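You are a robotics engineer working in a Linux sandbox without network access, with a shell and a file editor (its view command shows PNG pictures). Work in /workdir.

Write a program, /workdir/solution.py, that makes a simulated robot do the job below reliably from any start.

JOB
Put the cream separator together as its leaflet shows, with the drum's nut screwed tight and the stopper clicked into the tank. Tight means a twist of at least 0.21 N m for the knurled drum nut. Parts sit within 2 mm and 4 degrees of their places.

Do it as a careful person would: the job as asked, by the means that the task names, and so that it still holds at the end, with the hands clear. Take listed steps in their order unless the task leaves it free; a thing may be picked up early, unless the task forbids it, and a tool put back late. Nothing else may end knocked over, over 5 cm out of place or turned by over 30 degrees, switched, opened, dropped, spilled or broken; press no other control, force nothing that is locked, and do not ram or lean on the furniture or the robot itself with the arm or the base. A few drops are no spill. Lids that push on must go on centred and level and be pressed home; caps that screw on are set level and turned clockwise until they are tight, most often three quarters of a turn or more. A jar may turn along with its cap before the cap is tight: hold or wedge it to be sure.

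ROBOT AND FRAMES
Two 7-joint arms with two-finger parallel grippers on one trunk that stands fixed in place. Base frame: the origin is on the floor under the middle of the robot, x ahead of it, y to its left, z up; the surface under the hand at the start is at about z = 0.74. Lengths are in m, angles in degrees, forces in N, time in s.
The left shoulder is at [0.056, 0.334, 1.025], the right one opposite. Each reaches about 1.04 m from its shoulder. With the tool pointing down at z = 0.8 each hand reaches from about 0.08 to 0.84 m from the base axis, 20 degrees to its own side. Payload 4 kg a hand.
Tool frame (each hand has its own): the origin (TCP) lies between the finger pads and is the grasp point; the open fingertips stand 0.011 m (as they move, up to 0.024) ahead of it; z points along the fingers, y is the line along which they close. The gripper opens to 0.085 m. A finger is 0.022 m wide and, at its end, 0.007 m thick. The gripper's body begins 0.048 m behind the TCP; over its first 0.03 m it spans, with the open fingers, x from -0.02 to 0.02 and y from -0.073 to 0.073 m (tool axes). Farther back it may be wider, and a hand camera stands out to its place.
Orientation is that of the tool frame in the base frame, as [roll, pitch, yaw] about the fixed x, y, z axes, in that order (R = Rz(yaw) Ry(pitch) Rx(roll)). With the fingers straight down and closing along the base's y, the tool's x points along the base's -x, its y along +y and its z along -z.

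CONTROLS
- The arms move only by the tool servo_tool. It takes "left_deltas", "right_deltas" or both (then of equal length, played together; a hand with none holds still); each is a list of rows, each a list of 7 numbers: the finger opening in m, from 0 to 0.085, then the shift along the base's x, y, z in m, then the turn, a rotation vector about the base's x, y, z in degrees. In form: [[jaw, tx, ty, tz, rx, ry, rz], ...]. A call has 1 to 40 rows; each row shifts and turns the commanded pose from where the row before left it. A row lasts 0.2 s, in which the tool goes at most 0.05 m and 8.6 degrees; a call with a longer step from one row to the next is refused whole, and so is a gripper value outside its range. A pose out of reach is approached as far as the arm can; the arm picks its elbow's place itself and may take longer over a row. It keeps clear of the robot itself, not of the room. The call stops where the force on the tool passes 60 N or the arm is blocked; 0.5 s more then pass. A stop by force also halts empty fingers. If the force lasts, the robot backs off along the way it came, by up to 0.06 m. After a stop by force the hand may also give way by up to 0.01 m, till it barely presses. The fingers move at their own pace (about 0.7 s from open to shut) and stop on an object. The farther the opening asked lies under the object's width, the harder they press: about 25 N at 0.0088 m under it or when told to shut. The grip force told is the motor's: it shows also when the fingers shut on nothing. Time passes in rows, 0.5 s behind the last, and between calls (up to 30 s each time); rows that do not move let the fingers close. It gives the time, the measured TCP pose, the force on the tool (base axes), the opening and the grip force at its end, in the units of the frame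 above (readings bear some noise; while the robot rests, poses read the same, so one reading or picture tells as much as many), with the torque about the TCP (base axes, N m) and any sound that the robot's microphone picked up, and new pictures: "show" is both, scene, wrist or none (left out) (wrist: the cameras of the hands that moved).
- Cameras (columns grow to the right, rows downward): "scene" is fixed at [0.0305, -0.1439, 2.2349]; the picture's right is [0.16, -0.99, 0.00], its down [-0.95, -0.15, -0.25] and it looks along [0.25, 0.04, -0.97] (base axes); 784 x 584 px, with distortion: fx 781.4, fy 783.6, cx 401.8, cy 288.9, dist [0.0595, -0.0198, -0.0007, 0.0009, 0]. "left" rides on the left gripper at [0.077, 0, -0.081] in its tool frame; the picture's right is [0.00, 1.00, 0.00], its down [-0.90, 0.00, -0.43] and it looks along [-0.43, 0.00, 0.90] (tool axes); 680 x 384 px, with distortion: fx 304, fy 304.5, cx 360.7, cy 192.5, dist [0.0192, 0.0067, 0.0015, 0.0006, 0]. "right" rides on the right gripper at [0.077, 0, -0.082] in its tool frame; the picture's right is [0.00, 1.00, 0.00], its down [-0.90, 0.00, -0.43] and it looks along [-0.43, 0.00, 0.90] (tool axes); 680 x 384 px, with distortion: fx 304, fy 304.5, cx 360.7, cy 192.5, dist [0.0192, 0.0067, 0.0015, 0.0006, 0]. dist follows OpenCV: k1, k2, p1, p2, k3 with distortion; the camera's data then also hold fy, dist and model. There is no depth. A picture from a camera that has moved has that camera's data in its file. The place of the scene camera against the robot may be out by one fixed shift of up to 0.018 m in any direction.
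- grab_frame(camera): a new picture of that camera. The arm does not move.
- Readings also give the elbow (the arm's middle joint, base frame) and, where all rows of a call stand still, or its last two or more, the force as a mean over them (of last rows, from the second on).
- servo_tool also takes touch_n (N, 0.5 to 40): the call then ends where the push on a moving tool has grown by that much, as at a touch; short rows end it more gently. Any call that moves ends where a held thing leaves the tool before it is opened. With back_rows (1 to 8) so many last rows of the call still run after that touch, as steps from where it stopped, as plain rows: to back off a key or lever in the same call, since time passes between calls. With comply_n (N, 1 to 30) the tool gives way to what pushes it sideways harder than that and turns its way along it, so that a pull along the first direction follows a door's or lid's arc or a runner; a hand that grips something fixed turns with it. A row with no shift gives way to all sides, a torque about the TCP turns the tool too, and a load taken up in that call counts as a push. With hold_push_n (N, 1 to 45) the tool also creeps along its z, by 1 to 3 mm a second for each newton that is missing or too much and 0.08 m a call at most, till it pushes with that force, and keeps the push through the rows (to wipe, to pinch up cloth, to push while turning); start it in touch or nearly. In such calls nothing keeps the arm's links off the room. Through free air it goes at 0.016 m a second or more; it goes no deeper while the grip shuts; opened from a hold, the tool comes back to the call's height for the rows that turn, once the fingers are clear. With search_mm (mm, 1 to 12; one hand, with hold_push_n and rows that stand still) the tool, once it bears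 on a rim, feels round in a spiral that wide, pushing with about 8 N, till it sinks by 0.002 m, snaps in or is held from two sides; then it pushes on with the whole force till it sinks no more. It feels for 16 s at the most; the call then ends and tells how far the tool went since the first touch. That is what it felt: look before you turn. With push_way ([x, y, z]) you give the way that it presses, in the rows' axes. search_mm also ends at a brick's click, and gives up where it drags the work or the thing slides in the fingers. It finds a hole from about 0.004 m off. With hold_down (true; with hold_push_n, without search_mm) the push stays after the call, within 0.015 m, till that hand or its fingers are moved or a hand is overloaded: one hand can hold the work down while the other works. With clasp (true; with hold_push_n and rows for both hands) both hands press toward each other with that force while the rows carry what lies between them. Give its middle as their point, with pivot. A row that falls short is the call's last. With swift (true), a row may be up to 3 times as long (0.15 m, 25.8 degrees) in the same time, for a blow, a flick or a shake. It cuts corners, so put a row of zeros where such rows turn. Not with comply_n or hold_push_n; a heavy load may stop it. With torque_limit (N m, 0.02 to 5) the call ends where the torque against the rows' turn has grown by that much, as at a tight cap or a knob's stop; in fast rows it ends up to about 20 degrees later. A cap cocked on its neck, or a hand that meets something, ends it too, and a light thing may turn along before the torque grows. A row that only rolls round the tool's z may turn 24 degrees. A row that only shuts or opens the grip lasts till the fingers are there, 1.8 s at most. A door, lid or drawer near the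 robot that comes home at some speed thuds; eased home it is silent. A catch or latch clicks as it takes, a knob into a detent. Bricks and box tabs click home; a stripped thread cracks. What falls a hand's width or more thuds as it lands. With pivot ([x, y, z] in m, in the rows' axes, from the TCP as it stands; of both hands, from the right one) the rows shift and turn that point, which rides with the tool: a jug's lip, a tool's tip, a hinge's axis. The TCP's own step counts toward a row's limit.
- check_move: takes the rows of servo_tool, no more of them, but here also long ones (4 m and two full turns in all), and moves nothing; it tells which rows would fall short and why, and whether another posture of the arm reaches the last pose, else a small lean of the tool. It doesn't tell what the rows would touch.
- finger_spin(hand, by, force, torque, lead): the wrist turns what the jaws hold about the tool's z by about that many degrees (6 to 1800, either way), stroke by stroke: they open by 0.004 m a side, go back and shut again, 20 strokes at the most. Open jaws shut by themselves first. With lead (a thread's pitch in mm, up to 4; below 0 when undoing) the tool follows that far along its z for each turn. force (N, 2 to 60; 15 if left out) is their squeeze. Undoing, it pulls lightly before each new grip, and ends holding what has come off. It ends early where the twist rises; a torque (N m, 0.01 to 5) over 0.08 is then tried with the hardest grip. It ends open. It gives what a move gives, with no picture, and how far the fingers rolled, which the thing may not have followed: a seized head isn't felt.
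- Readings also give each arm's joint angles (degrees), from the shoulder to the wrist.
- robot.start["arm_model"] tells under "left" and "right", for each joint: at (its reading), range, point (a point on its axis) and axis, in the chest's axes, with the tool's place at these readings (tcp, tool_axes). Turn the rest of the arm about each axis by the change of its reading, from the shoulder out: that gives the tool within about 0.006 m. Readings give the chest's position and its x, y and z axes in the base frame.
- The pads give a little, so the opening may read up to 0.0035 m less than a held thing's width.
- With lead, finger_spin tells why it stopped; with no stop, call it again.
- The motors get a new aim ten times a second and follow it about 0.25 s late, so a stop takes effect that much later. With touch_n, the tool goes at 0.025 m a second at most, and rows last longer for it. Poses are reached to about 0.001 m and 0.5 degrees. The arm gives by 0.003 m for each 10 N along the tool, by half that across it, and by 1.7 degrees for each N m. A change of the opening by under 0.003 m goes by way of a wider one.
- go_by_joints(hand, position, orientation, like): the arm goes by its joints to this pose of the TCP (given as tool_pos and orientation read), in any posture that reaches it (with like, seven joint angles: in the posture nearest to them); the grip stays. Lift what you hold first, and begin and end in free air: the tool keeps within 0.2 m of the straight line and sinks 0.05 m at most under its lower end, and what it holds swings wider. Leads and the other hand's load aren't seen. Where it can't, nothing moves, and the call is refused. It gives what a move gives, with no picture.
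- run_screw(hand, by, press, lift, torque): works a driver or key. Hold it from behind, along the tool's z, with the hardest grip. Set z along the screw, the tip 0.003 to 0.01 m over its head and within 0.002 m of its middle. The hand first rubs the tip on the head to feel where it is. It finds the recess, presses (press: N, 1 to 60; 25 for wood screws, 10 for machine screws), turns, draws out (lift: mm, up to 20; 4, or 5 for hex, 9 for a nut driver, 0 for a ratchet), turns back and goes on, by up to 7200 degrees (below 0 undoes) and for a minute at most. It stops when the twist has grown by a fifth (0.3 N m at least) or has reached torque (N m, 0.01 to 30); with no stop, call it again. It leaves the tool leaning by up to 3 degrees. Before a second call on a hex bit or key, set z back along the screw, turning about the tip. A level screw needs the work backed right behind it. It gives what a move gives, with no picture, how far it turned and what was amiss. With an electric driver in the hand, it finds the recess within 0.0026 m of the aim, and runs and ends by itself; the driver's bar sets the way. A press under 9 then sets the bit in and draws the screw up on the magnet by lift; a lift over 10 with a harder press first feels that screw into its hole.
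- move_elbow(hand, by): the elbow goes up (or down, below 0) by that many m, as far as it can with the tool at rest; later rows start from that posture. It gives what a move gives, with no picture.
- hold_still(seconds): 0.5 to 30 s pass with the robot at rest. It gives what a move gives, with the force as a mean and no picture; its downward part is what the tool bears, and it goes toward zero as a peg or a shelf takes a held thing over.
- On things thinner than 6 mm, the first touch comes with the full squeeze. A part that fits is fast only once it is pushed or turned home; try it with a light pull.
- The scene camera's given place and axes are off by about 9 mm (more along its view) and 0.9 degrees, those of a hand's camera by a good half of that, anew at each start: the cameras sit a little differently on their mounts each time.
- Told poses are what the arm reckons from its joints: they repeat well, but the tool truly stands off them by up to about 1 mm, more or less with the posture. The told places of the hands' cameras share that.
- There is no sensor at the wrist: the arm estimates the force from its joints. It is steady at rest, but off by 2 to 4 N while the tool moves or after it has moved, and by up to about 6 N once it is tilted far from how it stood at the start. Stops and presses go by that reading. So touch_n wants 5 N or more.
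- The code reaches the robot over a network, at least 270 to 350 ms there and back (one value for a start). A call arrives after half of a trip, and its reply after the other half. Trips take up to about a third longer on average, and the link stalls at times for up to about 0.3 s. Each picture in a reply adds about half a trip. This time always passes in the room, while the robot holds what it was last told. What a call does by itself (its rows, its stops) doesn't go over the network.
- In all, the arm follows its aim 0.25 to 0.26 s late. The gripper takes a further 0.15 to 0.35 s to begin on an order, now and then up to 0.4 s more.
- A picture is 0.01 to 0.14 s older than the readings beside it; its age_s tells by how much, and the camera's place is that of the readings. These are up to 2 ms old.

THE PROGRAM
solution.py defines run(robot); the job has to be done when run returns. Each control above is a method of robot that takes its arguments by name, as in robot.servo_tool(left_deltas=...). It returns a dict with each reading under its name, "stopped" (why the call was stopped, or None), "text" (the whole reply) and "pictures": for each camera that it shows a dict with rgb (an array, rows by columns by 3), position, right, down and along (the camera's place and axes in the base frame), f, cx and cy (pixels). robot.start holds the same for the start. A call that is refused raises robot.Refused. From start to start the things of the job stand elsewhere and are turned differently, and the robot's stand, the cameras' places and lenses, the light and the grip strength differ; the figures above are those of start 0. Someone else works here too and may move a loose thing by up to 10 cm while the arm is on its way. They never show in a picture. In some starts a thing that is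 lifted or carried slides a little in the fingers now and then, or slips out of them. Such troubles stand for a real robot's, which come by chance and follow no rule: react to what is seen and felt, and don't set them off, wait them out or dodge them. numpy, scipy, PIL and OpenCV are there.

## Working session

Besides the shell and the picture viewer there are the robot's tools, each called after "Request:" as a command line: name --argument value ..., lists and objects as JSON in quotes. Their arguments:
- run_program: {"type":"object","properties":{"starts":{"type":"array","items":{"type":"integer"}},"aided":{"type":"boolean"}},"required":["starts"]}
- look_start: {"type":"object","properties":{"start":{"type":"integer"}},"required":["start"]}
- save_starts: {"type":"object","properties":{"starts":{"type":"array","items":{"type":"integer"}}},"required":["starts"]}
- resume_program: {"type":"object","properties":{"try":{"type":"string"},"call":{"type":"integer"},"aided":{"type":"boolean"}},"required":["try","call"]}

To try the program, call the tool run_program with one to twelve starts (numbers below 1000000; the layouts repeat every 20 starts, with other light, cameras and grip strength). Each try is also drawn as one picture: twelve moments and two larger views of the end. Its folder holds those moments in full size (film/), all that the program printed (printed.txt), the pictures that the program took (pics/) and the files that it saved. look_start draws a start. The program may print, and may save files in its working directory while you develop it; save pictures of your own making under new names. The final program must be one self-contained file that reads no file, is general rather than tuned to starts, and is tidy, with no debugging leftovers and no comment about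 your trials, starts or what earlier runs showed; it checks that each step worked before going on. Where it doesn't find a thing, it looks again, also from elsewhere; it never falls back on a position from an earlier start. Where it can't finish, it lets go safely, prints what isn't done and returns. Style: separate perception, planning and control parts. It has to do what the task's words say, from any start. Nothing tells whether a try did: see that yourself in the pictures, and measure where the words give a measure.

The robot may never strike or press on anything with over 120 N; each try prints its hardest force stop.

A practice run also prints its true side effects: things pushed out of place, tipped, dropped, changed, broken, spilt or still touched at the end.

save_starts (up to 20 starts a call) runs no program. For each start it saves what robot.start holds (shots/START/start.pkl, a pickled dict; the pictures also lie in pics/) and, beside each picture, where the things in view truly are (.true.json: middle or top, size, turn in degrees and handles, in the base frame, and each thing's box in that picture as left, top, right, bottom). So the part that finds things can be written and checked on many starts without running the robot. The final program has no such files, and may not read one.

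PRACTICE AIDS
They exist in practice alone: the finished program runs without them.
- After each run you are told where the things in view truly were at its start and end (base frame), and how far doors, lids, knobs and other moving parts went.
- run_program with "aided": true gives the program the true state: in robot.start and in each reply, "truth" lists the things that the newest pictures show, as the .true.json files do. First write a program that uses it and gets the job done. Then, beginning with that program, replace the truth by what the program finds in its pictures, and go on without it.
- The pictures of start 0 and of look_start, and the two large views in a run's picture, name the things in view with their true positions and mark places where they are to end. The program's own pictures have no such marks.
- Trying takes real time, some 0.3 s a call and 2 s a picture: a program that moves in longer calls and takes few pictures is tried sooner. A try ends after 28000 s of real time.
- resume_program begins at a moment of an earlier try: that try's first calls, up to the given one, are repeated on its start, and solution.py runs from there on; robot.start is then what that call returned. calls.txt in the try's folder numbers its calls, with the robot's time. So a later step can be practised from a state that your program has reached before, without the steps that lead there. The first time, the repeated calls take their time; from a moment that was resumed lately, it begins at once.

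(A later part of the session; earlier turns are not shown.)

```bash
cd /workdir; cat src/30_fit.py src/40_find.py
```

```text
# ----------------------------------------------------------------------------------------------
# Perception: matching models to pictures
# ----------------------------------------------------------------------------------------------

def hides(body, points, eye):
    """Which of the points the body's turned surface hides from the eye."""
    shape = body.shape
    start = body.local(points)
    ray = unit(body.local(eye) - start)
    (nr, nz), level = shape.normals.T, (shape.normals * shape.section).sum(1)
    rest, climb = level - nz * start[:, 2:], nz * ray[:, 2:]
    a = nr ** 2 * (ray[:, :2] ** 2).sum(1)[:, None] - climb ** 2
    b = nr ** 2 * (ray[:, :2] * start[:, :2]).sum(1)[:, None] + rest * climb
    c = nr ** 2 * (start[:, :2] ** 2).sum(1)[:, None] - rest ** 2
    root = np.sqrt(np.maximum(b * b - a * c, 0))
    t = (-b + np.array([root, -root])) / np.where(np.abs(a) < 1e-12, 1e-12, a)
    hit = start[:, None] + t[..., None] * ray[:, None]
    offset = np.stack([np.hypot(hit[..., 0], hit[..., 1]), hit[..., 2]], -1) - shape.section
    share = (offset * shape.sides).sum(-1) / (shape.sides ** 2).sum(-1)
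    on_side = (np.abs((offset * shape.normals).sum(-1)) < 1e-6) & (share >= 0) & (share <= 1)
    return (on_side & (t > 0.5 * MM) & (t < np.linalg.norm(points - eye, axis=1)[:, None])).any((0, 2))


def uncovered(points, view, bodies):
    """Which of the points none of the bodies hides."""
    middles = np.array([body.middle for body in bodies]) - view.eye
    sizes = np.array([body.shape.radius ** 2 + body.shape.height ** 2 / 4 for body in bodies])
    crossed = (middles ** 2).sum(1) - (unit(points - view.eye) @ middles.T) ** 2 < sizes
    seen = np.ones(len(points), bool)
    for i in np.flatnonzero(crossed.any(0)):
        near = seen & crossed[:, i]
        seen[near] = ~hides(bodies[i], points[near], view.eye)
    return seen


def along(start, end, spacing):
    count = int(np.linalg.norm(end - start) / spacing) + 1
    return start + (np.arange(count)[:, None] + 0.5) / count * (end - start), np.tile(unit(end - start), (count, 1))


def outline(body, view, others=(), lines=True):
    """Points and tangents, in the body's frame, of its edges and silhouette that the view shows."""
    shape, eye = body.shape, body.local(view.eye)
    spacing = max(2 * MM, shape.radius / 9)
    corners = shape.circles if body.tilt < 30 else np.vstack([shape.section, shape.section[:1]])
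    runs = [along(*line, spacing / 2) for line in shape.lines] if lines else []
    for radius, z in corners[:len(shape.section)][corners[:len(shape.section), 0] > 0]:
        angles = np.linspace(0, 360, max(12, int(2 * np.pi * radius / spacing)), endpoint=False)
        runs.append((radius * heading(angles) + z * UP, heading(angles + 90)))
    for a, b, (nr, nz) in zip(corners, corners[1:], shape.normals):
        facing = (nr * a[0] + nz * (a[1] - eye[2])) / (max(nr, 1e-6) * np.hypot(*eye[:2]) + 1e-12)
        if nr > 0 and abs(facing) < 1 and abs(a[1] - b[1]) > 3 * MM:
            for way in heading(azimuth(eye) + np.degrees(np.arccos(facing)) * np.array([-1, 1])):
                runs.append(along(a[0] * way + a[1] * UP, b[0] * way + b[1] * UP, spacing))
    points, tangents = (np.vstack(column) for column in zip(*runs))
    seen = uncovered(body.world(points), view, [body, *others])
    return points[seen], tangents[seen]


def edge_scores(body, views, shifts, others=()):
    """For each shift of the body, how well (0 to 1) its outline lies on edges in the views."""
    total, count = np.zeros(len(shifts)), np.full(len(shifts), 10.0)
    for view in views:
        points, tangents = outline(body, view, others, lines=False)
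        points = body.world(points)
        normals = view.across(points, tangents @ body.R.T)[1]
        ways = np.round(azimuth(normals) / 180 * EDGE_WAYS).astype(int) % EDGE_WAYS
        spots = view.spots(points, shifts)
        free = view.free.take(spots)
        total += (view.edges.take(spots + ways * view.free.size) * free).sum(1) / 255
        count += free.sum(1)
    return total / count


def best_shift(body, views, shifts, others=()):
    scores = edge_scores(body, views, shifts, others)
    return replace(body, p=body.p + shifts[scores.argmax()], match=scores.max())


@dataclass
class Sighting:
    """Outline points of a body (in its frame) paired with the edges that a view shows next to them."""
    view: View
    points: np.ndarray
    pixels: np.ndarray
    normals: np.ndarray
    weights: np.ndarray

    def errors(self, body, mount=None):
        return ((self.view.project(body.world(self.points), mount) - self.pixels) * self.normals).sum(1)


def sight(body, views, reach, others=(), lines=True):
    found = []
    for view in views:
        points, tangents = outline(body, view, others, lines)
        seen = view.sees(body.world(points))
        points, tangents = points[seen], tangents[seen]
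        if len(points) >= 8:
            pixels, normals = view.across(body.world(points), tangents @ body.R.T)
            offsets, weights = view.find_edges(pixels, normals, reach)
            found.append(Sighting(view, points, pixels + offsets[:, None] * normals, normals, weights))
    return found


def robust_step(errors, weights, pull, spread, scale):
    """The parameter step that best zeroes errors(step), outliers aside, held to `pull` by `spread`."""
    start = errors(np.zeros(len(spread)))
    J = np.array([(errors(step) - start) / 1e-6 for step in 1e-6 * np.eye(len(spread))]).T
    prior, step = 4.0 / spread ** 2, np.zeros(len(spread))
    for _ in range(5):
        w = weights / (1 + ((start + J @ step) / scale) ** 2) ** 2
        step = np.linalg.solve((J.T * w) @ J + np.diag(prior), prior * pull - (J.T * w) @ start)
    return step


def fit(body, views, spread, others=(), reaches=(4, 3, 2, 2), lines=True):
    """Moves the body onto the views' edges; `spread` tells how far (m, m, m, degrees...) it may be off."""
    spread = np.maximum(np.r_[spread[:3], np.radians(spread[3:])], 1e-6)
    gone = np.zeros(6)
    for reach in reaches:
        sightings = sight(body, views, reach, others, lines)
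        if not sightings:
            return replace(body, match=0.0)
        weights = np.concatenate([s.weights for s in sightings])

        def errors(step):
            moved = body.moved(step)
            return np.concatenate([s.errors(moved) for s in sightings])

        step = robust_step(errors, weights, -gone, spread, reach / 2)
        match = (weights * np.exp(-0.5 * errors(step) ** 2)).sum() / (len(weights) + 10)
        body, gone = replace(body.moved(step), match=match), gone + step
    return body


# ----------------------------------------------------------------------------------------------
# Perception: finding things
# ----------------------------------------------------------------------------------------------

TILE = 0.06


def learn_table(view):
    """Takes the camera's hue of the table from the brown that the view shows on it."""
    points = grid(0.25, 0.01) + [0.5, 0, TABLE]
    hue = view.hue.reshape(-1, 2)[view.spots(points[view.sees(points)])]
    for reach in (0.15, 0.08):
        near = np.linalg.norm(hue - view.camera.table_hue, axis=1) < reach
        if near.sum() > 50:
            view.camera.table_hue = np.median(hue[near], 0)
    view.update()


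def paint_scores(body, views, shifts, others=()):
    """For each shift of the body, the share of its surface that shows its paint."""
    total, count = np.zeros(len(shifts)), np.full(len(shifts), 20.0)
    for view in views:
        points = body.skin
        spots = view.spots(points[uncovered(points, view, [body, *others])], shifts)
        total += view.paint[body.shape.paint].take(spots).sum(1)
        count += view.free.take(spots).sum(1)
    return total / count


def calibrate(views, housing):
    """Sets the mount of the views' camera so that they agree on the housing, which is returned."""
    camera = views[0].camera
    showing = [view for view in views if view.sees(housing.skin).mean() > 0.6]
    spread = np.r_[0.02, 0.02, np.full(3, 6 * MM), np.radians(np.full(3, 0.6))]
    for half_width in (0.03, 0.008, 0.002):
        sightings = []
        for view in showing:
            alone = best_shift(housing, [view], grid(half_width, half_width / 14, half_width * np.linspace(-0.7, 0.7, 9)))
            alone = fit(alone, [view], (0.005, 0.005, 0.005, 0, 0, 0), reaches=(2, 2), lines=False)
            if alone.match > 0.25:
                sightings += sight(alone, [view], 1.5, lines=False)
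        if len(sightings) < 3:
            return None
        weights = np.concatenate([s.weights for s in sightings])
        for scale in (30, 8, 2, 0.7):
            def errors(step):
                moved = replace(housing, p=housing.p + np.r_[step[:2], 0])
                return np.concatenate([s.errors(moved, camera.mount + step[2:]) for s in sightings])

            step = robust_step(errors, weights, -np.r_[0, 0, camera.mount], spread, scale)
            housing, camera.mount = replace(housing, p=housing.p + np.r_[step[:2], 0]), camera.mount + step[2:]
        for view in views:
            view.update()
    return fit(housing, showing, (0.002, 0.002, 0, 0, 0, 0), reaches=(2,), lines=False)


def aim_lugs(housing, views):
    """Turns the housing to where the views show its two lugs, the front one toward the robot."""
    views = nearest_views(views, housing.skin)
    turned = [fit(replace(housing, R=turn("z", yaw)), views, (0, 0, 0, 0, 0, 4), reaches=(4, 2)) for yaw in range(-60, 61, 5)]
    return fit(max(turned, key=lambda body: body.match), views, (0, 0, 0, 0, 0, 2))


def spot_housing(views):
    """A first, rough place of the housing from any one of the views, or None."""
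    best = None
    for view, centre in product(views, grid(0.36, 3 * TILE) + [0.55, 0, TABLE]):
        body, shifts = Body(HOUSING, centre), grid(1.5 * TILE, 0.01)
        blue = shifts[paint_scores(body, [view], shifts) > 0.45]
        if len(blue):
            shifts = np.unique(np.round((blue[:, None] + grid(0.0025, 0.0025, (-0.008, 0, 0.008))) / 0.0025).reshape(-1, 3), axis=0)
            found = best_shift(body, [view], shifts * 0.0025)
            best = found if best is None or found.match > best.match else best
    return best and Body(HOUSING, at_height(best.p, TABLE), match=best.match)
```

```bash
cd /workdir; cat src/42_scan.py src/44_track.py
```

```text
class Room:
    """The bare table, the walls at its back and right, and the leaflet, as the views show them."""
    CELL = 0.005
    LEAFLET_WIDTH, LEAFLET_HEIGHT, LEAFLET_DEPTH, LEAFLET_SLOPE = 0.42, 0.27, 0.2, 60

    def __init__(self, views):
        cells = grid(0.65, self.CELL) + [0.65, 0, TABLE]
        count = round(np.sqrt(len(cells)))
        votes = sum(view.shows("wood", cells).astype(int) for view in views)
        self.corner, self.map = cells[0], (votes > 1).reshape(count, count)
        x, y = cells[::count, 0], cells[:count, 1]
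        self.right = y[np.argmax(self.map[(x > 0.42) & (x < 0.9)].mean(0) > 0.15)]
        self.back = x[::-1][np.argmax(self.map[::-1, (y > self.right) & (y < self.right + 0.3)].mean(1) > 0.15)]
        self.leaflet_p, self.leaflet_R = self.find_leaflet()

    def bare(self, points):
        index = np.clip(np.round((points - self.corner) / self.CELL).astype(int), 0, len(self.map) - 1)
        return self.map[index[..., 0], index[..., 1]]

    def free(self, bodies):
        """Counts the table under and just behind these bodies as bare."""
        cells = grid(0.65, self.CELL) + [0.65, 0, TABLE + 0.015]
        for body in bodies:
            covered = (level_distance(cells, body.p) < body.shape.radius + 0.02) | (body.gap(cells) < 0.02)
            self.map |= covered.reshape(self.map.shape)

    def find_leaflet(self):
        """The middle and axes of its foot: a covered strip with bare table before it and at its ends."""
        half = self.LEAFLET_WIDTH / 2
        inside = np.array(list(product((0.008, 0.05, 0.1), np.linspace(0.008 - half, half - 0.008, 15), [0])))
        outside = np.array([*product([-0.008], np.linspace(-half, half, 30), [0]),
                            *product((0.0, 0.01, 0.02, 0.03), (-half - 0.02, half + 0.02), [0])])
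        feet = grid(0.25, self.CELL) + [self.back - 0.27, 0.15, TABLE]
        turns = [turn("z", yaw) for yaw in range(-30, 31, 3)]
        scores = np.array([self.bare(feet[:, None] + outside @ R.T).mean(1) - self.bare(feet[:, None] + inside @ R.T).mean(1)
                           for R in turns])
        which, where = np.unravel_index(scores.argmax(), scores.shape)
        return feet[where], turns[which]

    def gap(self, points):
        """How far the points are from the walls and the leaflet."""
        deep, aside, high = np.moveaxis((points - self.leaflet_p) @ self.leaflet_R, -1, 0)
        slope = np.radians(self.LEAFLET_SLOPE)
        out = np.array([high * np.cos(slope) - deep * np.sin(slope), deep - self.LEAFLET_DEPTH,
                        np.abs(aside) - self.LEAFLET_WIDTH / 2, high - self.LEAFLET_HEIGHT])
        leaflet = np.hypot(np.maximum(out[[0, 1, 3]].max(0), 0), np.maximum(out[2], 0)) + np.minimum(out.max(0), 0)
        return np.minimum(leaflet, np.minimum(points[..., 1] - self.right, self.back - points[..., 0]))

    def tiles(self, centre=(0.6, 0), half_width=0.6):
        """Middles of the squares around the centre where a part may stand."""
        tiles = grid(half_width, TILE) + at_height(centre, TABLE)
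        return tiles[(self.gap(tiles) > -TILE / 2) & (tiles[:, 0] > 0.22) & (tiles[:, 1] < 0.62)]


BOARD, RAILS, PEGS = TABLE + 0.0095, TABLE + 0.0195, TABLE + 0.0245


class Ground:
    """The table top and the drying board, whose place the discs on its pegs give away."""
    PEG_PLACES = np.array(list(product((-0.1, -0.01), (-0.095, 0, 0.095), [0])))
    BOXES = np.array([[(-145, -145, -10), (145, 145, 0)], *([(x - 3, 53, 0), (x + 3, 137, 10)] for x in (70, 110))]) * MM

    def __init__(self, discs):
        places = np.array([at_height(disc.p, BOARD) for disc in discs])

        def misfit(board):
            apart = level_distance(places[:, None], board[0] + self.PEG_PLACES @ board[1].T)
            return np.minimum(apart.min(1), 0.01).sum()

        turns = [turn("z", yaw) for yaw in np.arange(-40, 40, 0.5)]
        self.p, self.R = min(((p - R @ peg, R) for p, R, peg in product(places, turns, self.PEG_PLACES)), key=misfit)
        self.pegs = [Body(PEG, self.p + self.R @ place) for place in self.PEG_PLACES]

    def board_gap(self, points):
        return np.min([box_gap((points - self.p) @ self.R, *box) for box in self.BOXES], 0)

    def level(self, points):
        """The height of the table or the board under the points."""
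        return np.where(box_gap((points * [1, 1, 0] + BOARD * UP - self.p) @ self.R, *self.BOXES[0]) < 1e-6, BOARD, TABLE)

    def gap(self, points):
        gap = np.minimum(points[:, 2] - TABLE, self.board_gap(points))
        low = gap < 0.09
        gap[low] = np.min([gap[low], *(peg.gap(points[low]) for peg in self.pegs)], 0)
        return gap


RESTS = {BASE: (BOARD, TABLE), HOOD: (BOARD, TABLE), RING: (RAILS,), DISC: (PEGS,), PARTING: (PEGS,)}
GOOD_MATCH, CLOSE_MATCH = 0.58, 0.42


def nearest_views(views, points, count=6):
    """The views that show the points best."""
    shares = [view.sees(points).mean() for view in views]
    ranked = sorted((np.linalg.norm(view.eye - points.mean(0)) / share, i)
                    for i, (view, share) in enumerate(zip(views, shares)) if share > 0)
    return [views[i] for _, i in ranked[:count]]


def scan(shape, views, tiles, heights, others):
    """Places in the tiles where the views show the shape's paint and edges, the likeliest first."""
    found, middle = [], np.mean(heights)
    for tile in tiles:
        body, shifts = Body(shape, at_height(tile, middle)), grid(TILE / 2, 0.005)
        apart = [max(shape.radius, o.shape.radius) + 0.5 * min(shape.radius, o.shape.radius) for o in others]
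        shifts = shifts[(level_distance(tile + shifts[:, None], np.array([o.p for o in others])) > apart).all(1)]
        around = tile + grid(TILE / 2 + shape.radius, 0.004, (body.skin[:, 2].mean() - TABLE,))
        near = nearest_views(views, tile + grid(TILE / 2, TILE / 2, (shape.height,)), 5)
        if len(shifts) and sum(view.shows(shape.paint, around).sum() > 15 for view in near) > len(near) / 2:
            shifts = shifts[paint_scores(body, near, shifts, others) > 0.48]
            if len(shifts):
                shifts = (shifts[:, None] + grid(0.0017, 0.0017, heights - middle)).reshape(-1, 3)
                found.append(best_shift(body, near, shifts, others))
    found.sort(key=lambda body: -body.match)
    return [body for i, body in enumerate(found) if all(level_distance(body.p, b.p) > shape.radius for b in found[:i])]


def aim_channel(spout, views, others):
    """Turns a spout to where the views show its channel."""
    floor = np.array(list(product(np.linspace(0.075, 0.125, 6), (-0.005, 0.005), [0.012])))
    yaws = np.arange(0, 360, 2.0)
    points = np.array([spout.p + floor @ (turn("z", yaw) @ spout.R).T for yaw in yaws]).reshape(-1, 3)
    hits, count = np.zeros(len(points)), np.full(len(points), 0.5)
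    for view in views:
        seen = view.sees(points) & uncovered(points, view, [spout, *others])
        hits, count = hits + (seen & view.shows(spout.shape.paint, points)), count + seen
    for other in others:
        hits[level_distance(points, other.p) < other.shape.radius] = 0
    scores = hits.reshape(len(yaws), -1).sum(1) / count.reshape(len(yaws), -1).sum(1)
    scores = sum(np.roll(scores, k) for k in range(-2, 3))
    return replace(spout, R=turn("z", yaws[scores.argmax()]) @ spout.R)


def settle(body, views, others):
    """The body fitted closely; one that fits badly may lean on the board's edge."""
    views = nearest_views(views, body.skin)
    if body.shape.lines.size:
        body = aim_channel(body, views, others)
    best = fit(body, views, (0.004, 0.004, 0, 0, 0, 4 * bool(body.shape.lines.size)), others)
    if body.shape in (BASE, HOOD) and len(views) > 1:
        middle = at_height(body.p, (TABLE + BOARD) / 2)
        leaning = [best_shift(Body(body.shape, middle, rotvec_matrix(np.radians(9) * heading(way))), views,
                              grid(0.014, 0.002), others) for way in np.arange(0, 360, 30.0)]
        leaning = fit(max(leaning, key=lambda b: b.match), views, (0.004, 0.004, 0.003, 4, 4, 0), others)
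        if leaning.tilt > 2.5 and leaning.match > best.match:
            return leaning
    return best


def find(shape, views, tiles, others, heights=None, count=1):
    """Up to `count` bodies of that shape in the tiles."""
    rough = scan(shape, views, tiles, np.array(heights or RESTS.get(shape, [TABLE])), others)
    found = [settle(body, views, others) for body in rough[:count + 3] if body.match > 0.25]
    if shape is PARTING:
        found = [body for body in found if body.match > 0.85 * settle(Body(DISC, body.p), views, others).match]
    return sorted((body for body in found if body.match > GOOD_MATCH), key=lambda body: -body.match)[:count]


def refind(body, views, others):
    """The body fitted anew near where it was, or None if the views don't show it there."""
    near = best_shift(body, views, grid(0.012, 0.001), others)
    near = fit(near, views, (0.002, 0.002, 0.0003, 0, 0, 3 * bool(body.shape.lines.size)), others)
    return near if near.match > CLOSE_MATCH else None


def fit_freely(body, views, others, firmness=1):
    """Fits the whole pose. A single view tells depth badly, so a known height and tilt should be kept firmly."""
    spread = (0.002, 0.002, *np.divide((0.002, 2, 2), firmness), 3 * bool(body.shape.lines.size))
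    return fit(body, views, spread, others, reaches=(5, 4, 3, 2, 2))


def likeliest(expected, rivals, views, others):
    """The body fitted near where it is expected, unless one of the rivals fits clearly better."""
    def merit(body):
        apart = np.linalg.norm(body.middle - expected.middle) / MM + np.degrees(np.arccos(min(1, body.R[:, 2] @ expected.R[:, 2])))
        return body.match + 0.4 * paint_scores(body, views, np.zeros((1, 3)), others)[0] - 0.006 * min(apart, 15)

    near = fit_freely(expected, views, others, firmness=4)
    far = max((fit_freely(body, views, others) for body in sorted(rivals, key=lambda body: -body.match)[:5]), key=merit)
    return far if merit(far) > merit(near) + 0.03 else near


def find_held(expected, view, pads, swing):
    """A held body's pose; it may have slid along the pads, or swung about their middle by that many degrees."""
    slides = grid(0.014, 0.001)[:, [0, 2, 1]] @ view.tool_R.T
    swings = rotvec_matrix(np.radians(np.arange(-swing, swing + 1, 3.0))[:, None] * view.tool_R[:, 1])
    rivals = [best_shift(Body(expected.shape, pads + R @ (expected.p - pads), R @ expected.R), [view], slides) for R in swings]
    return likeliest(expected, rivals, [view], ())


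def find_set_down(target, views, others):
    """A body's pose near its target, where it may have come to rest too high or askew."""
    leans = [np.eye(3), *rotvec_matrix(np.radians(6) * heading(np.arange(0, 360, 45.0)))]
    shifts = grid(0.005, 0.001, np.arange(-0.005, 0.013, 0.001))
    rivals = [best_shift(replace(target, R=R @ target.R), views, shifts, others) for R in leans]
    return likeliest(target, rivals, views, others)


def in_place(body, target):
    off = body.middle - target.middle
    askew = abs(wrap(body.yaw - target.yaw)) if body.shape.lines.size else 0
    return body.match > CLOSE_MATCH and np.hypot(*off[:2]) < 0.0025 and abs(off[2]) < 0.0035 and max(body.tilt, askew) < 3


def shows_lines(body, views, others):
    """Whether the views show enough of the body's straight edges to tell how it is turned."""
    if not body.shape.lines.size:
        return True
    points = body.world(np.vstack([along(*line, 0.005)[0] for line in body.shape.lines]))
    return any((view.sees(points) & uncovered(points, view, [body, *others])).mean() > 0.35 for view in views)
```

```bash
cd /workdir; cat src/50_kin.py src/55_world.py src/65_views.py src/70_arm.py
```

```text
# ----------------------------------------------------------------------------------------------
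# Planning: the arm
# ----------------------------------------------------------------------------------------------

WRIST_BACK = 0.309


@dataclass(eq=False)
class Pose:
    p: np.ndarray
    R: np.ndarray

    def shifted(self, by):
        return Pose(self.p + by, self.R)

    def lifted_to(self, z):
        return Pose(at_height(self.p, z), self.R)


def tool_axes(yaw, lean=0.0):
    """The tool pointing down, turned by yaw; a lean swings the wrist to the camera's side."""
    return turn("z", yaw) @ turn("y", -lean) @ DOWN


def split_turn(R):
    """A tool orientation as its yaw and the rotation vector of what lean is left."""
    quaternion = Rotation.from_matrix(R @ DOWN).as_quat()
    yaw = np.degrees(2 * np.arctan2(quaternion[2], quaternion[3]))
    return yaw, Rotation.from_matrix(turn("z", -yaw) @ R @ DOWN).as_rotvec()


class Kinematics:
    """One arm's model; all methods work on many postures at once."""

    def __init__(self, start, side):
        model = start["arm_model"][side]
        chest, axes = np.array(start["chest position"]), np.array(start["chest axes"])
        self.zero = np.array(model["at"])
        self.low, self.high = np.array(model["range"]).T
        self.points = chest + np.array(model["point"]) @ axes
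        self.axes = unit(np.array(model["axis"]) @ axes)
        self.tcp = chest + np.array(model["tcp"]) @ axes
        self.tool = Rotation.from_matrix((np.array(model["tool_axes"]) @ axes).T).as_matrix()
        self.shoulder, self.sense = self.points[1], np.sign(self.axes[0, 2])
        self.swivel = {"left": 0.0, "right": 20.0}[side]

    def forward(self, q):
        """The TCP, the tool's axes, and each joint's point and axis."""
        q = np.atleast_2d(q)
        turns = rotvec_matrix(np.radians(q - self.zero)[:, :, None] * self.axes)
        R, t = np.tile(np.eye(3), (len(q), 1, 1)), np.zeros((len(q), 3))
        points, axes = [], []
        for j in range(7):
            points.append(R @ self.points[j] + t)
            axes.append(R @ self.axes[j])
            R = R @ turns[:, j]
            t = points[-1] - R @ self.points[j]
        return R @ self.tcp + t, R @ self.tool, np.stack(points, 1), np.stack(axes, 1)

    def approach(self, q, p, R, joints, rounds):
        """Moves these joints, as little as may be, toward the poses; gives the angles and their margin."""
        q = np.array(q, float)
        for _ in range(rounds):
            tcp, tool, points, axes = self.forward(q)
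            error = np.hstack([p - tcp, 0.3 * Rotation.from_matrix(R @ tool.transpose(0, 2, 1)).as_rotvec()])
            J = np.concatenate([np.cross(axes, tcp[:, None] - points), 0.3 * axes], 2)[:, joints]
            step = np.linalg.solve(J @ J.transpose(0, 2, 1) + 1e-4 * np.eye(len(joints)), J @ error[:, :, None])[:, :, 0]
            q[:, joints] += np.degrees(step * np.minimum(1, 0.4 / (np.abs(step).max(1, keepdims=True) + 1e-9)))
            q[:, 3] = np.maximum(q[:, 3], 3.0)
        return q, np.abs(error).max(1) < 5e-4

    def margin(self, q):
        return np.minimum(q - self.low, self.high - q).min(-1)

    def inverse(self, poses):
        """Joint angles with the elbow up, and how far they are from their limits (below 0: out of reach)."""
        p, R = np.array([pose.p for pose in poses]), np.array([pose.R for pose in poses])
        q = np.tile([0.0, 30.0, self.swivel, 80.0, 0.0, 70.0, 0.0], (len(p), 1))
        q[:, 0] = self.sense * azimuth(p - WRIST_BACK * R[:, :, 2] - self.shoulder) + self.swivel * 0.7
        q[:, 6] = self.sense * wrap(azimuth(R[:, :, 1]) - azimuth(self.forward(q)[1][:, :, 1]))
        q, reached = self.approach(q, p, R, [0, 1, 3, 4, 5, 6], 14)
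        q[:, 6] = wrap(q[:, 6])
        return q, np.where(reached, self.margin(q), -1.0)

    def follows(self, q, poses, room):
        """Whether the arm, moving its joints least, gets through the poses with its elbow off the walls."""
        q = np.atleast_2d(q)
        for pose in poses:
            q, reached = self.approach(q, pose.p[None], pose.R[None], list(range(7)), 4)
            if not reached[0] or self.margin(q)[0] < 2 or q[0, 3] < 12 or room.gap(self.forward(q)[2][0, 3]) < 0.055:
                return False
        return True

    def sweep(self, q, start, goal):
        """The turn about the vertical from start to goal, the way round that the wrist can go."""
        change = self.inverse([goal])[0][0] - q
        likely = self.sense * (change[0] + change[6] - 0.7 * change[2])
        return likely + wrap(split_turn(goal.R)[0] - split_turn(start.R)[0] - likely)


def between(start, goal, sweep, shares):
    """Poses on the straight way; what the hand holds turns about the vertical only, if it does in all."""
    (yaw, lean), end_lean = split_turn(start.R), split_turn(goal.R)[1]
    return [Pose(start.p + s * (goal.p - start.p),
                 turn("z", yaw + s * sweep) @ rotvec_matrix(lean + s * (end_lean - lean)) @ DOWN) for s in shares]



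# ----------------------------------------------------------------------------------------------
# Planning: what is in the way
# ----------------------------------------------------------------------------------------------

IDLE_HAND = Shape("idle hand", "black", [(0, 450), (100, 450), (100, 60), (55, -20), (0, -20)])
PAD_BALLS = 12


def in_hand(body, pose):
    """The body in the frame of a tool at that pose."""
    return replace(body, p=(body.p - pose.p) @ pose.R, R=pose.R.T @ body.R)


def carried(held, pose):
    """Where a held body is with the tool at that pose."""
    return replace(held, p=pose.p + pose.R @ held.p, R=pose.R @ held.R)


def carrier(held, body):
    """The tool pose that puts a held body at this one's pose."""
    R = body.R @ held.R.T
    return Pose(body.p - R @ held.p, R)


def hand_balls(jaw):
    """Balls (x, y, z, radius in the tool frame) that cover the hand; those of the pads come first."""
    half, tip = jaw / 2, finger_tip(jaw)
    pads = [(x, s * (half + 0.004), tip - z, 0.006) for x in (-0.005, 0.005) for s in (-1, 1) for z in (0.006, 0.017, 0.028)]
    links = [(0, s * (half + y), tip - z, 0.014) for s in (-1, 1) for y, z in ((0.008, 0.044), (0.019, 0.056))]
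    palm = [(0, y * max(0.03, half + 0.011), -0.069, 0.021) for y in (-1, -0.5, 0, 0.5, 1)]
    wrist = [(0, -0.015, -0.1, 0.04), (0, 0.015, -0.1, 0.04), *((0, 0, -z, 0.05) for z in (0.14, 0.18, 0.22, 0.26, 0.31))]
    cameras = [(0.083, 0, -0.094, 0.026), (0.05, 0, -0.11, 0.025), *((0.06, y, -0.17, 0.03) for y in (-0.022, 0.022))]
    return np.array(pads + links + palm + wrist + cameras)


def load_balls(held):
    """Points, as balls in the tool frame, that cover a held body."""
    shape = held.shape
    ways = heading(np.linspace(0, 360, max(8, int(shape.radius / 0.002)), endpoint=False))
    outer = [(r, z) for r, z in shape.section if r >= shape.section[shape.section[:, 1] <= z + MM, 0].max() - MM]
    points = [shape.spread(int(3000 * shape.span))[0], *(r * ways + z * UP for r, z in outer if r)]
    points += [low + box_corners((0, 0, 0), (1, 1, 1)) * (high - low) * [share, 1, 1]
               for low, high in shape.blocks for share in np.linspace(0.2, 1, 5)]
    return np.pad(held.world(np.vstack(points)), ((0, 0), (0, 1)))


def gaps(poses, balls, obstacles):
    """For each tool pose and each obstacle, its least gap (0.05 m at most) from the balls."""
    R, p = np.array([pose.R for pose in poses]), np.array([pose.p for pose in poses])
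    points = (balls[:, :3] @ R.transpose(0, 2, 1) + p[:, None]).reshape(-1, 3)
    radii = np.tile(balls[:, 3], len(poses))
    found = np.full((len(obstacles), len(points)), 0.05)
    for gap, obstacle in zip(found, obstacles):
        near = np.ones(len(points), bool)
        if isinstance(obstacle, Body):
            near = np.linalg.norm(points - obstacle.middle, axis=1) < obstacle.shape.span + 0.05 + radii
        if near.any():
            gap[near] = np.minimum(0.05, obstacle.gap(points[near]) - radii[near])
    return found.reshape(len(obstacles), len(poses), -1).min(2).T


def clearance(poses, balls, obstacles):
    return gaps(poses, balls, obstacles).min(1)


@dataclass
class World:
    """The room, the ground, the stack from the housing up, the loose parts, and the nearest x sure to be table."""
    room: Room
    ground: Ground
    stack: list
    loose: list
    front: float

    def others(self, body=None):
        return [other for other in self.stack + self.loose if other is not body]

    def obstacles(self, body=None):
        return [self.room, self.ground, *self.others(body)]


def build_world(room, housing, loose):
    room.free([housing, *loose])
    ground = Ground([body for body in loose if body.shape in (DISC, PARTING)])
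    return World(room, ground, [housing], loose, min(body.p[0] for body in loose))


def facing(target, shoulder, yaw, distance, lean):
    """A pose that points at the target from that distance, leaning toward the shoulder."""
    R = rotvec_matrix(np.radians(lean) * unit(np.cross(UP, shoulder - target))) @ tool_axes(yaw)
    return Pose(target - distance * R[:, 2], R)


def overviews(arm, again=False):
    """High poses from which the arm's camera sees its half of the table."""
    side = -arm.kinematics.sense
    places = [(0.36, 0.27, 25, 0), (0.6, 0.25, 20, 10), (0.48, 0.22, 90, 0)]
    if again:
        places = [(0.36, 0.15, 60, 0), (0.58, 0.14, 15, 15), (0.56, 0.28, 60, 10), (0.42, 0.28, 140, 0), (0.42, 0.2, 230, 0)]
    return [Pose(np.array([x, side * y, 1.08]), tool_axes(side * yaw, lean)) for x, y, yaw, lean in places]


def housing_views(arm, housing, again=False):
    """Poses all round the housing, at two distances."""
    rim, side = housing.world(HOUSING.height * UP), -arm.kinematics.sense
    return [facing(rim, arm.kinematics.shoulder, side * (yaw + 20 * again), distance, lean)
            for yaw, distance, lean in ((20, 0.2, 15), (105, 0.12, 10), (190, 0.19, 15), (265, 0.12, 10))]


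def views_around(arm, world, target, distance, count):
    """Poses that show the target from different sides, in a short order of travel."""
    poses = [facing(target, arm.kinematics.shoulder, yaw, distance, lean) for yaw in YAWS for lean in (5, 18, 30, 42)]
    costs, rolls = strain(arm, world.room, poses, hand_balls(OPEN), world.others())
    costs = costs + np.abs(rolls - arm.q[6]) / 200 + [np.arccos(-pose.R[2, 2]) for pose in poses]
    chosen = []
    for i in np.argsort(costs):
        if costs[i] < HARD and len(chosen) < count and all(abs(rolls[i] - rolls[j]) > 70 for j in chosen):
            chosen.append(i)
    return [poses[i] for i in sorted(chosen, key=lambda i: rolls[i] * np.sign(np.mean(rolls[chosen]) - arm.q[6]))]


# ----------------------------------------------------------------------------------------------
# Control: one arm
# ----------------------------------------------------------------------------------------------

OPEN = 0.085
TOUCH = 6


class Setback(Exception):
    """A step went wrong in a way that another attempt may mend."""


class Arm:
    """Moves one arm, keeps its readings and its commanded pose, and takes its camera's pictures."""

    def __init__(self, robot, side):
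        self.robot, self.side = robot, side
        self.kinematics, self.camera = Kinematics(robot.start, side), Camera()
        self.jaw, self.held, self.axis, self.sounds = OPEN, None, None, []
        self.read(robot.start)
        self.aim = self.pose

    def read(self, reply):
        def value(name):
            return np.array(reply[f"{self.side}_{name}"], float)

        self.reply, self.stopped = reply, reply["stopped"]
        self.pose = Pose(value("tool_pos"), Rotation.from_euler("xyz", value("orientation"), degrees=True).as_matrix())
        self.width, self.q = float(value("gripper_width")), value("joint angles")
        self.sounds += [line for line in reply["text"].splitlines() if line.startswith("heard")]

    @property
    def load(self):
        """Where the held part is."""
        return carried(self.held, self.pose)

    def view(self):
        return View(self.reply["pictures"][self.side], self.camera, self.pose.p, self.pose.R, self.width)

    def follow(self, poses, **options):
        """Takes the commanded pose through these, a row each; tells whether it got to the end."""
        rows = []
        for pose in poses:
            spin = Rotation.from_matrix(pose.R @ self.aim.R.T).as_rotvec(degrees=True)
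            rows.append([float(v) for v in (self.jaw, *(pose.p - self.aim.p), *spin)])
            self.aim = pose
        for first in range(0, len(rows), 40):
            self.read(self.robot.servo_tool(**{f"{self.side}_deltas": rows[first:first + 40]}, **options))
            if self.stopped or "hold_push_n" in options or (first + 40 >= len(rows) and not self.near(self.aim, 0.01)):
                self.aim = self.pose
            if self.stopped:
                return False
        return self.near(poses[-1], 0.01)

    def near(self, goal, distance):
        angle = Rotation.from_matrix(goal.R @ self.pose.R.T).magnitude()
        return np.linalg.norm(goal.p - self.pose.p) < distance and angle < np.radians(4)

    def rows(self, goal, pace):
        return stretch(self.aim, goal, self.kinematics.sweep(self.q, self.aim, goal), pace)

    def move(self, goal, pace=0.045, **options):
        return self.follow(self.rows(goal, pace), **options)

    def look(self, goal=None, pace=0.045):
        """The view from the goal, or from here."""
        self.follow([*self.rows(goal, pace), goal] if goal else [self.aim], show="wrist")
        return self.view()

    def trim(self, goal):
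        """Corrects the commanded pose until the measured one is over or at the goal."""
        for _ in range(3):
            error, twist = goal.p - self.pose.p, goal.R @ self.pose.R.T
            if np.hypot(*error[:2]) < 0.0004 and abs(error[2]) < 0.001 and Rotation.from_matrix(twist).magnitude() < 0.01:
                break
            self.move(Pose(self.aim.p + error, twist @ self.aim.R), pace=0.015)

    def feel(self, shift, pace, force=TOUCH):
        """Moves by the shift until it touches; tells whether it did."""
        return not self.move(self.aim.shifted(shift), pace, touch_n=force)

    def set_jaw(self, opening):
        self.jaw = opening
        self.follow([self.aim])

    def swing(self, goal):
        """Goes by the joints into the elbow-up posture."""
        self.read(self.robot.go_by_joints(
            hand=self.side, position=goal.p.tolist(), like=self.kinematics.inverse([goal])[0][0].tolist(),
            orientation=Rotation.from_matrix(goal.R).as_euler("xyz", degrees=True).tolist()))
        self.aim = self.pose if self.stopped else goal

    def spin(self, degrees, **options):
        """Turns what is between the fingers, stroke by stroke."""
        self.read(self.robot.finger_spin(hand=self.side, by=degrees, **options))
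        self.aim, self.jaw = self.pose, min(OPEN, self.width)
```

```bash
cd /workdir; cat src/60_plan.py
```

```text
# ----------------------------------------------------------------------------------------------
# Planning: grips, steps and routes
# ----------------------------------------------------------------------------------------------

class Unfinished(Exception):
    """The job can't be taken further."""


@dataclass
class Grip:
    """How a part is taken, in m and degrees.

    The pads touch `height` above its foot and `ahead` of the TCP, and the fingertips stay above `lowest`. With a
    `wall`, its wall at that radius is pinched; else the whole of it. It may `swing` that far between the pads.
    """
    height: float
    ahead: float
    lowest: float
    opening: float
    shut: float
    width: float
    swing: float
    leans: tuple
    wall: float = 0.0

    def holds(self, width):
        return -min(0.003, 0.6 * self.width) < width - self.width < 0.004


SLIGHT = (0, -10, 10, -18, 18)
WIDE = (0, -15, 15, -25, 25, -35, 35)
WIDEST = (*WIDE, -45, 45, -55, 55)
GRIPS = {
    BASE: Grip(0.071, 0.005, 0.04, 0.042, 0.0, 0.0156, 45, SLIGHT),
    RING: Grip(0.0025, 0.0105, -0.007, 0.085, 0.066, 0.0718, 45, SLIGHT),
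    DISC: Grip(0.001, 0.013, -0.008, 0.075, 0.052, 0.0562, 45, SLIGHT),
    PARTING: Grip(0.025, 0.015, 0.014, 0.046, 0.0, 0.0239, 9, SLIGHT),
    HOOD: Grip(0.0495, 0.0145, 0.038, 0.058, 0.0, 0.0331, 21, SLIGHT),
    NUT: Grip(0.0075, 0.018, 0.0015, 0.05, 0.0, 0.0285, 6, SLIGHT),
    BLUE: Grip(0.034, 0.016, 0.0245, 0.02, 0.0, 0.0049, 21, WIDE, wall=0.06),
    YELLOW: Grip(0.033, 0.013, 0.018, 0.02, 0.0, 0.0049, 21, WIDE, wall=0.06),
    CHAMBER: Grip(0.031, 0.013, 0.016, 0.02, 0.0, 0.0049, 21, WIDE, wall=0.06),
    FLOAT: Grip(0.021, 0.017, 0.0135, 0.034, 0.0, 0.0141, 3, WIDEST),
    TANK: Grip(0.081, 0.005, 0.055, 0.024, 0.0, 0.0019, 21, WIDE, wall=0.0885),
    STOPPER: Grip(0.107, 0.006, 0.07, 0.045, 0.0, 0.0198, 21, WIDEST),
}


@dataclass(eq=False)
class Step:
    """Where a part goes, as heights of its foot above the table: at its seat, and clear of the stack.

    It may be let go `slack` above the seat; `yaw` counts from the housing's, and `spin` is a clockwise turn at the seat.
    """
    shape: Shape
    seat: float
    clear: float
    slack: float = 0.003
    yaw: float = None
    spin: float = 0.0
    screwed: bool = False


STEPS = [
    Step(BASE, 0.075, 0.115, slack=0.004, spin=120),
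    Step(RING, 0.0887, 0.178, slack=0.028),
    *(Step(DISC, 0.096 + 0.0035 * i, 0.176, slack=0.015) for i in range(5)),
    Step(PARTING, 0.1135, 0.176, slack=0.008),
    Step(HOOD, 0.094, 0.178, slack=0.008),
    Step(NUT, 0.151, 0.18, slack=0.0115, spin=150, screwed=True),
    Step(BLUE, 0.088, 0.178, yaw=135),
    Step(YELLOW, 0.123, 0.178, yaw=225),
    Step(CHAMBER, 0.161, 0.188),
    Step(FLOAT, 0.172, 0.222),
    Step(TANK, 0.197, 0.224),
    Step(STOPPER, 0.208, 0.312),
]
HOVER = 0.06
HARD = 4.0
YAWS = np.arange(0, 360, 15.0)
LEVELS = (0.93, 0.99, 1.05, 1.11, 1.17)


def seat_of(step, housing):
    return Body(step.shape, at_height(housing.p, TABLE + step.seat), turn("z", housing.yaw + (step.yaw or 0)))


def hold(body, yaw, lean, side):
    """The body in the frame of a tool that grips it at this yaw and lean from its own axes."""
    grip, R = GRIPS[body.shape], tool_axes(yaw, lean)
    dip = (finger_tip(grip.width) - grip.ahead) * -R[2, 2] + 0.011 * abs(R[2, 0])
    contact = side * grip.wall * R[:, 1] + max(grip.height, grip.lowest + dip) * UP
    return in_hand(Body(body.shape, np.zeros(3)), Pose(contact - grip.ahead * R[:, 2], R))


def off_the_ground(held, body, ground):
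    """The hold with the tool raised until the fingertips miss what the body lies on."""
    pose, width = carrier(held, body), GRIPS[body.shape].width
    tips = box_corners((-0.011, -width / 2 - 0.007, 1), (0.011, width / 2 + 0.007, 1))[::2] * [1, 1, finger_tip(width)]
    tips = pose.p + tips @ pose.R.T
    return in_hand(body, pose.shifted(max(0, (ground.level(tips) - tips[:, 2]).max() + 0.0003) * UP))


def grips_well(held, body):
    """The fingers must close nearly level, have the body on their pads, and miss a spout's channel."""
    grip = GRIPS[body.shape]
    x, _, z = held.world(grip.height * UP)
    on_pads = abs(x) < 0.008 and z < finger_tip(grip.width) - 0.0005
    off_channel = not body.shape.blocks.size or held.R[:, 0] @ unit(held.p * [0, 1, 0]) > -0.75
    return on_pads and off_channel and abs(carrier(held, body).R[2, 1]) < 0.2


@dataclass
class Plan:
    """The arm that moves a part, the part's pose in its hand, and where and by which step the part goes."""
    arm: object
    held: Body
    target: Body
    step: Step
    cost: float


def strain(arm, room, poses, balls, bodies):
    """What each pose costs (inf where it can't be taken), and the wrist's roll in it."""
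    q, margin = arm.kinematics.inverse(poses)
    margin = np.minimum(margin, q[:, 3] - 10)
    gap = np.minimum(clearance(poses, balls, [room, *bodies]), room.gap(arm.kinematics.forward(q)[2][:, 3]) - 0.06)
    cost = 4 * np.maximum(0, 1 - gap / 0.025) ** 2 + 3 * np.maximum(0, 1 - margin / 32) ** 2
    return np.where((gap > 0.001) & (margin > 5), cost, np.inf), q[:, 6]


def station_costs(arm, world, holds, places, bodies):
    """The cost of each hold through these places of a body; the hand may come close to what the body rests on."""
    grip = GRIPS[places[0].shape]
    balls, shut = hand_balls(grip.opening), hand_balls(grip.width)[:PAD_BALLS]
    under = [body for body in bodies if level_distance(body.p, places[0].middle) < 0.02]
    costs, rolls = [], []
    for place in places:
        poses = [carrier(held, place) for held in holds]
        cost, roll = strain(arm, world.room, poses, balls, [body for body in bodies if body not in under])
        free = clearance(poses, balls[PAD_BALLS:], [place, *under]) > -0.004
        free &= clearance(poses, balls[PAD_BALLS:], [world.ground]) > 0.002
        free &= clearance(poses, np.vstack([balls[:PAD_BALLS], shut]), [world.ground]) > -0.0005
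        costs.append(np.where(free, cost, np.inf))
        rolls.append(roll)
    return np.where(np.ptp(rolls, axis=0) < 180, np.max(costs, 0), np.inf), rolls[0]


def plans(arms, world, body, target, step):
    """The ways to take the body and put it at the target, the best first."""
    grip, found = GRIPS[body.shape], []
    leans = (0,) if step.screwed else WIDEST if body.tilt > 20 and step not in STEPS else grip.leans
    kinds = list(product(leans, (-1, 1) if grip.wall else (1,)))
    holds = [hold(body, yaw, lean, side) for lean, side in kinds for yaw in YAWS]
    takes = [off_the_ground(held, body, world.ground) for held in holds]
    puts = [off_the_ground(held, target, world.ground) for held in holds]
    awkward = np.array([np.arccos(-held.R[2, 2]) + np.arccos(-carrier(held, body).R[2, 2]) if grips_well(held, body)
                        else np.inf for held in takes]) * 1.15
    lifts = [replace(body, p=body.p + z * UP) for z in (0, HOVER / 2, HOVER)]
    lowest = replace(target, p=target.p + 0.6 * step.slack * UP)
    drops = [lowest, replace(target, p=at_height(target.p, TABLE + step.clear))]
    drops += [replace(lowest, R=turn("z", -share * step.spin) @ target.R) for share in (0.5, 1) if step.spin]
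    for arm in arms:
        bodies = world.others(body) + [Body(IDLE_HAND, parking(other).p) for other in arms if other is not arm]
        take, take_roll = station_costs(arm, world, takes, lifts, bodies)
        put, put_roll = station_costs(arm, world, puts, drops, bodies)
        take += awkward + np.abs(take_roll - arm.q[6]) / 400 + 0.7 * parked(arm)
        for i in np.flatnonzero(np.isfinite(take)):
            same_kind = np.arange(len(YAWS)) + i - i % len(YAWS) if step.yaw is None else np.array([i])
            costs = put[same_kind] + np.abs(put_roll[same_kind] - take_roll[i]) / 200
            if np.isfinite(costs.min()):
                spun = YAWS[same_kind[costs.argmin()] % len(YAWS)] - YAWS[i % len(YAWS)]
                turned = replace(target, R=target.R @ turn("z", spun))
                found.append(Plan(arm, takes[i], turned, step, take[i] + costs.min()))
    return sorted(found, key=lambda plan: plan.cost)


def parking(arm):
    side = -arm.kinematics.sense
    return Pose(np.array([0.38, 0.36 if side > 0 else -0.31, 1.1]), tool_axes(side * 100))


def parked(arm):
    return np.linalg.norm(arm.aim.p - parking(arm).p) < 0.01


def stretch(start, goal, sweep, pace):
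    """Poses from start to goal, eased in and out, at most `pace` and 8 degrees apart."""
    angle = np.hypot(sweep, np.degrees(np.linalg.norm(split_turn(goal.R)[1] - split_turn(start.R)[1])))
    count = int(np.ceil(max(np.linalg.norm(goal.p - start.p) / pace, angle / 8.0, 0.5)))
    steps = np.ones(count) if count < 2 else np.r_[0.5, np.ones(count - 1), 0.5]
    return between(start, goal, sweep, np.cumsum(steps) / count)


def route(kinematics, q, room, obstacles, balls, start, goal, pace):
    """The shortest way from start to goal that keeps clear and that the arm can follow, or None.

    It rises from the start, crosses over, by a hub to one side if need be, and sinks to the goal.
    """
    sweep = kinematics.sweep(q, start, goal)
    margins = np.minimum(0.02, 0.8 * gaps([start, goal], balls, obstacles).min(0) - 0.002)

    def usable(poses):
        good = (kinematics.inverse(poses)[1] > 2) & (gaps(poses, balls, obstacles) >= margins).all(1)
        return [pose for pose, ok in zip(poses, good) if ok]

    def leg(a, b, step):
        return stretch(a, b, 0.0 if a.R is b.R else sweep, step)

    @cache
    def clear(a, b):
        return (gaps(leg(a, b, 0.015), balls, obstacles) >= margins).all()

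    rises, sinks = ([end, *usable([end.lifted_to(max(z, end.p[2] + 0.03)) for z in LEVELS])] for end in (start, goal))
    hubs = usable([Pose(at_height((start.p + goal.p) / 2 + shift, z), R)
                   for shift, z, R in product(grid(0.14, 0.14), LEVELS, (start.R, goal.R))])
    ways = [list(dict.fromkeys([start, a, *hub, b, goal]))
            for a, b, hub in product(rises, sinks, [[], *([hub] for hub in hubs)])]
    ways.sort(key=lambda way: sum(np.linalg.norm(b.p - a.p) + 0.04 for a, b in zip(way, way[1:])))
    for way in islice((way for way in ways if all(clear(a, b) for a, b in zip(way, way[1:]))), 25):
        poses = [pose for a, b in zip(way, way[1:]) for pose in leg(a, b, pace)]
        if kinematics.follows(q, poses, room):
            return poses
    return None


def choose(arms, world, body, target, step):
    """The best plan whose carry has a route, or None."""
    for plan in plans(arms, world, body, target, step)[:12]:
        start = carrier(plan.held, body).shifted(HOVER * UP)
        goal = carrier(plan.held, plan.target).shifted((TABLE + step.clear - target.p[2]) * UP)
        balls = np.vstack([hand_balls(GRIPS[body.shape].width), load_balls(plan.held)])
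        kinematics = plan.arm.kinematics
        if route(kinematics, kinematics.inverse([start])[0][0], world.room, world.obstacles(body), balls, start, goal, 0.045):
            return plan
    return None


def world_at(world, index):
    """The world as it will be when the step of that index begins."""
    stack, loose = list(world.stack), list(world.loose)
    for step in STEPS[len(stack) - 1:index]:
        loose.remove(next(body for body in loose if body.shape is step.shape))
        stack.append(seat_of(step, stack[0]))
    return replace(world, stack=stack, loose=loose)


def hardship(arms, world, body):
    """What the body's step will cost from where it lies; inf if the stack will then hit or cover it."""
    index = next(i for i, step in enumerate(STEPS) if step.shape is body.shape and i >= len(world.stack) - 1)
    later = world_at(world, index)
    outside = load_balls(body)[:, :3]
    if any(part.gap(outside).min() < 0.008 for part in later.stack[len(world.stack):]):
        return np.inf
    plan = choose(arms, later, body, seat_of(STEPS[index], later.stack[0]), STEPS[index])
    return plan.cost if plan else np.inf


def set_aside(arms, world, body):
    """A plan that puts the body on free table, from where its own step is easy; or None."""
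    shape, room = body.shape, world.room
    spots = grid(0.3, 0.02) + [0.6, -0.16, TABLE]
    spots = spots[spots[:, 0] > world.front + 0.01]
    spots = spots[room.bare(spots[:, None] + grid(shape.radius + 0.01, 0.01)).all(1)]
    space = np.min([room.gap(spots + 0.02 * UP), level_distance(spots, world.stack[0].p) - 0.12, world.ground.board_gap(spots),
                    *(other.gap(spots + 0.015 * UP) for other in world.others(body))], 0) - shape.radius
    merit = np.minimum(space, 0.08) - 0.1 * level_distance(spots, np.array([0.5, -0.24, 0]))
    step = Step(shape, 0.0, 0.04, yaw=0.0 if shape.blocks.size else None)
    for spot in spots[space > 0.025][np.argsort(-merit[space > 0.025])][:12:3]:
        for yaw in (225, 270, 180, 315, 135, 0, 90, 45) if shape.blocks.size else (0,):
            target = Body(shape, spot, turn("z", yaw))
            after = replace(world, loose=[target if other is body else other for other in world.loose])
            outside = load_balls(target)[:, :3] + 0.005 * UP
            if min(other.gap(outside).min() for other in (room, *world.others(body))) > 0.015:
                plan = choose(arms, world, body, target, step)
                if plan and hardship(arms, after, target) < HARD:
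                    return plan
    return None
```

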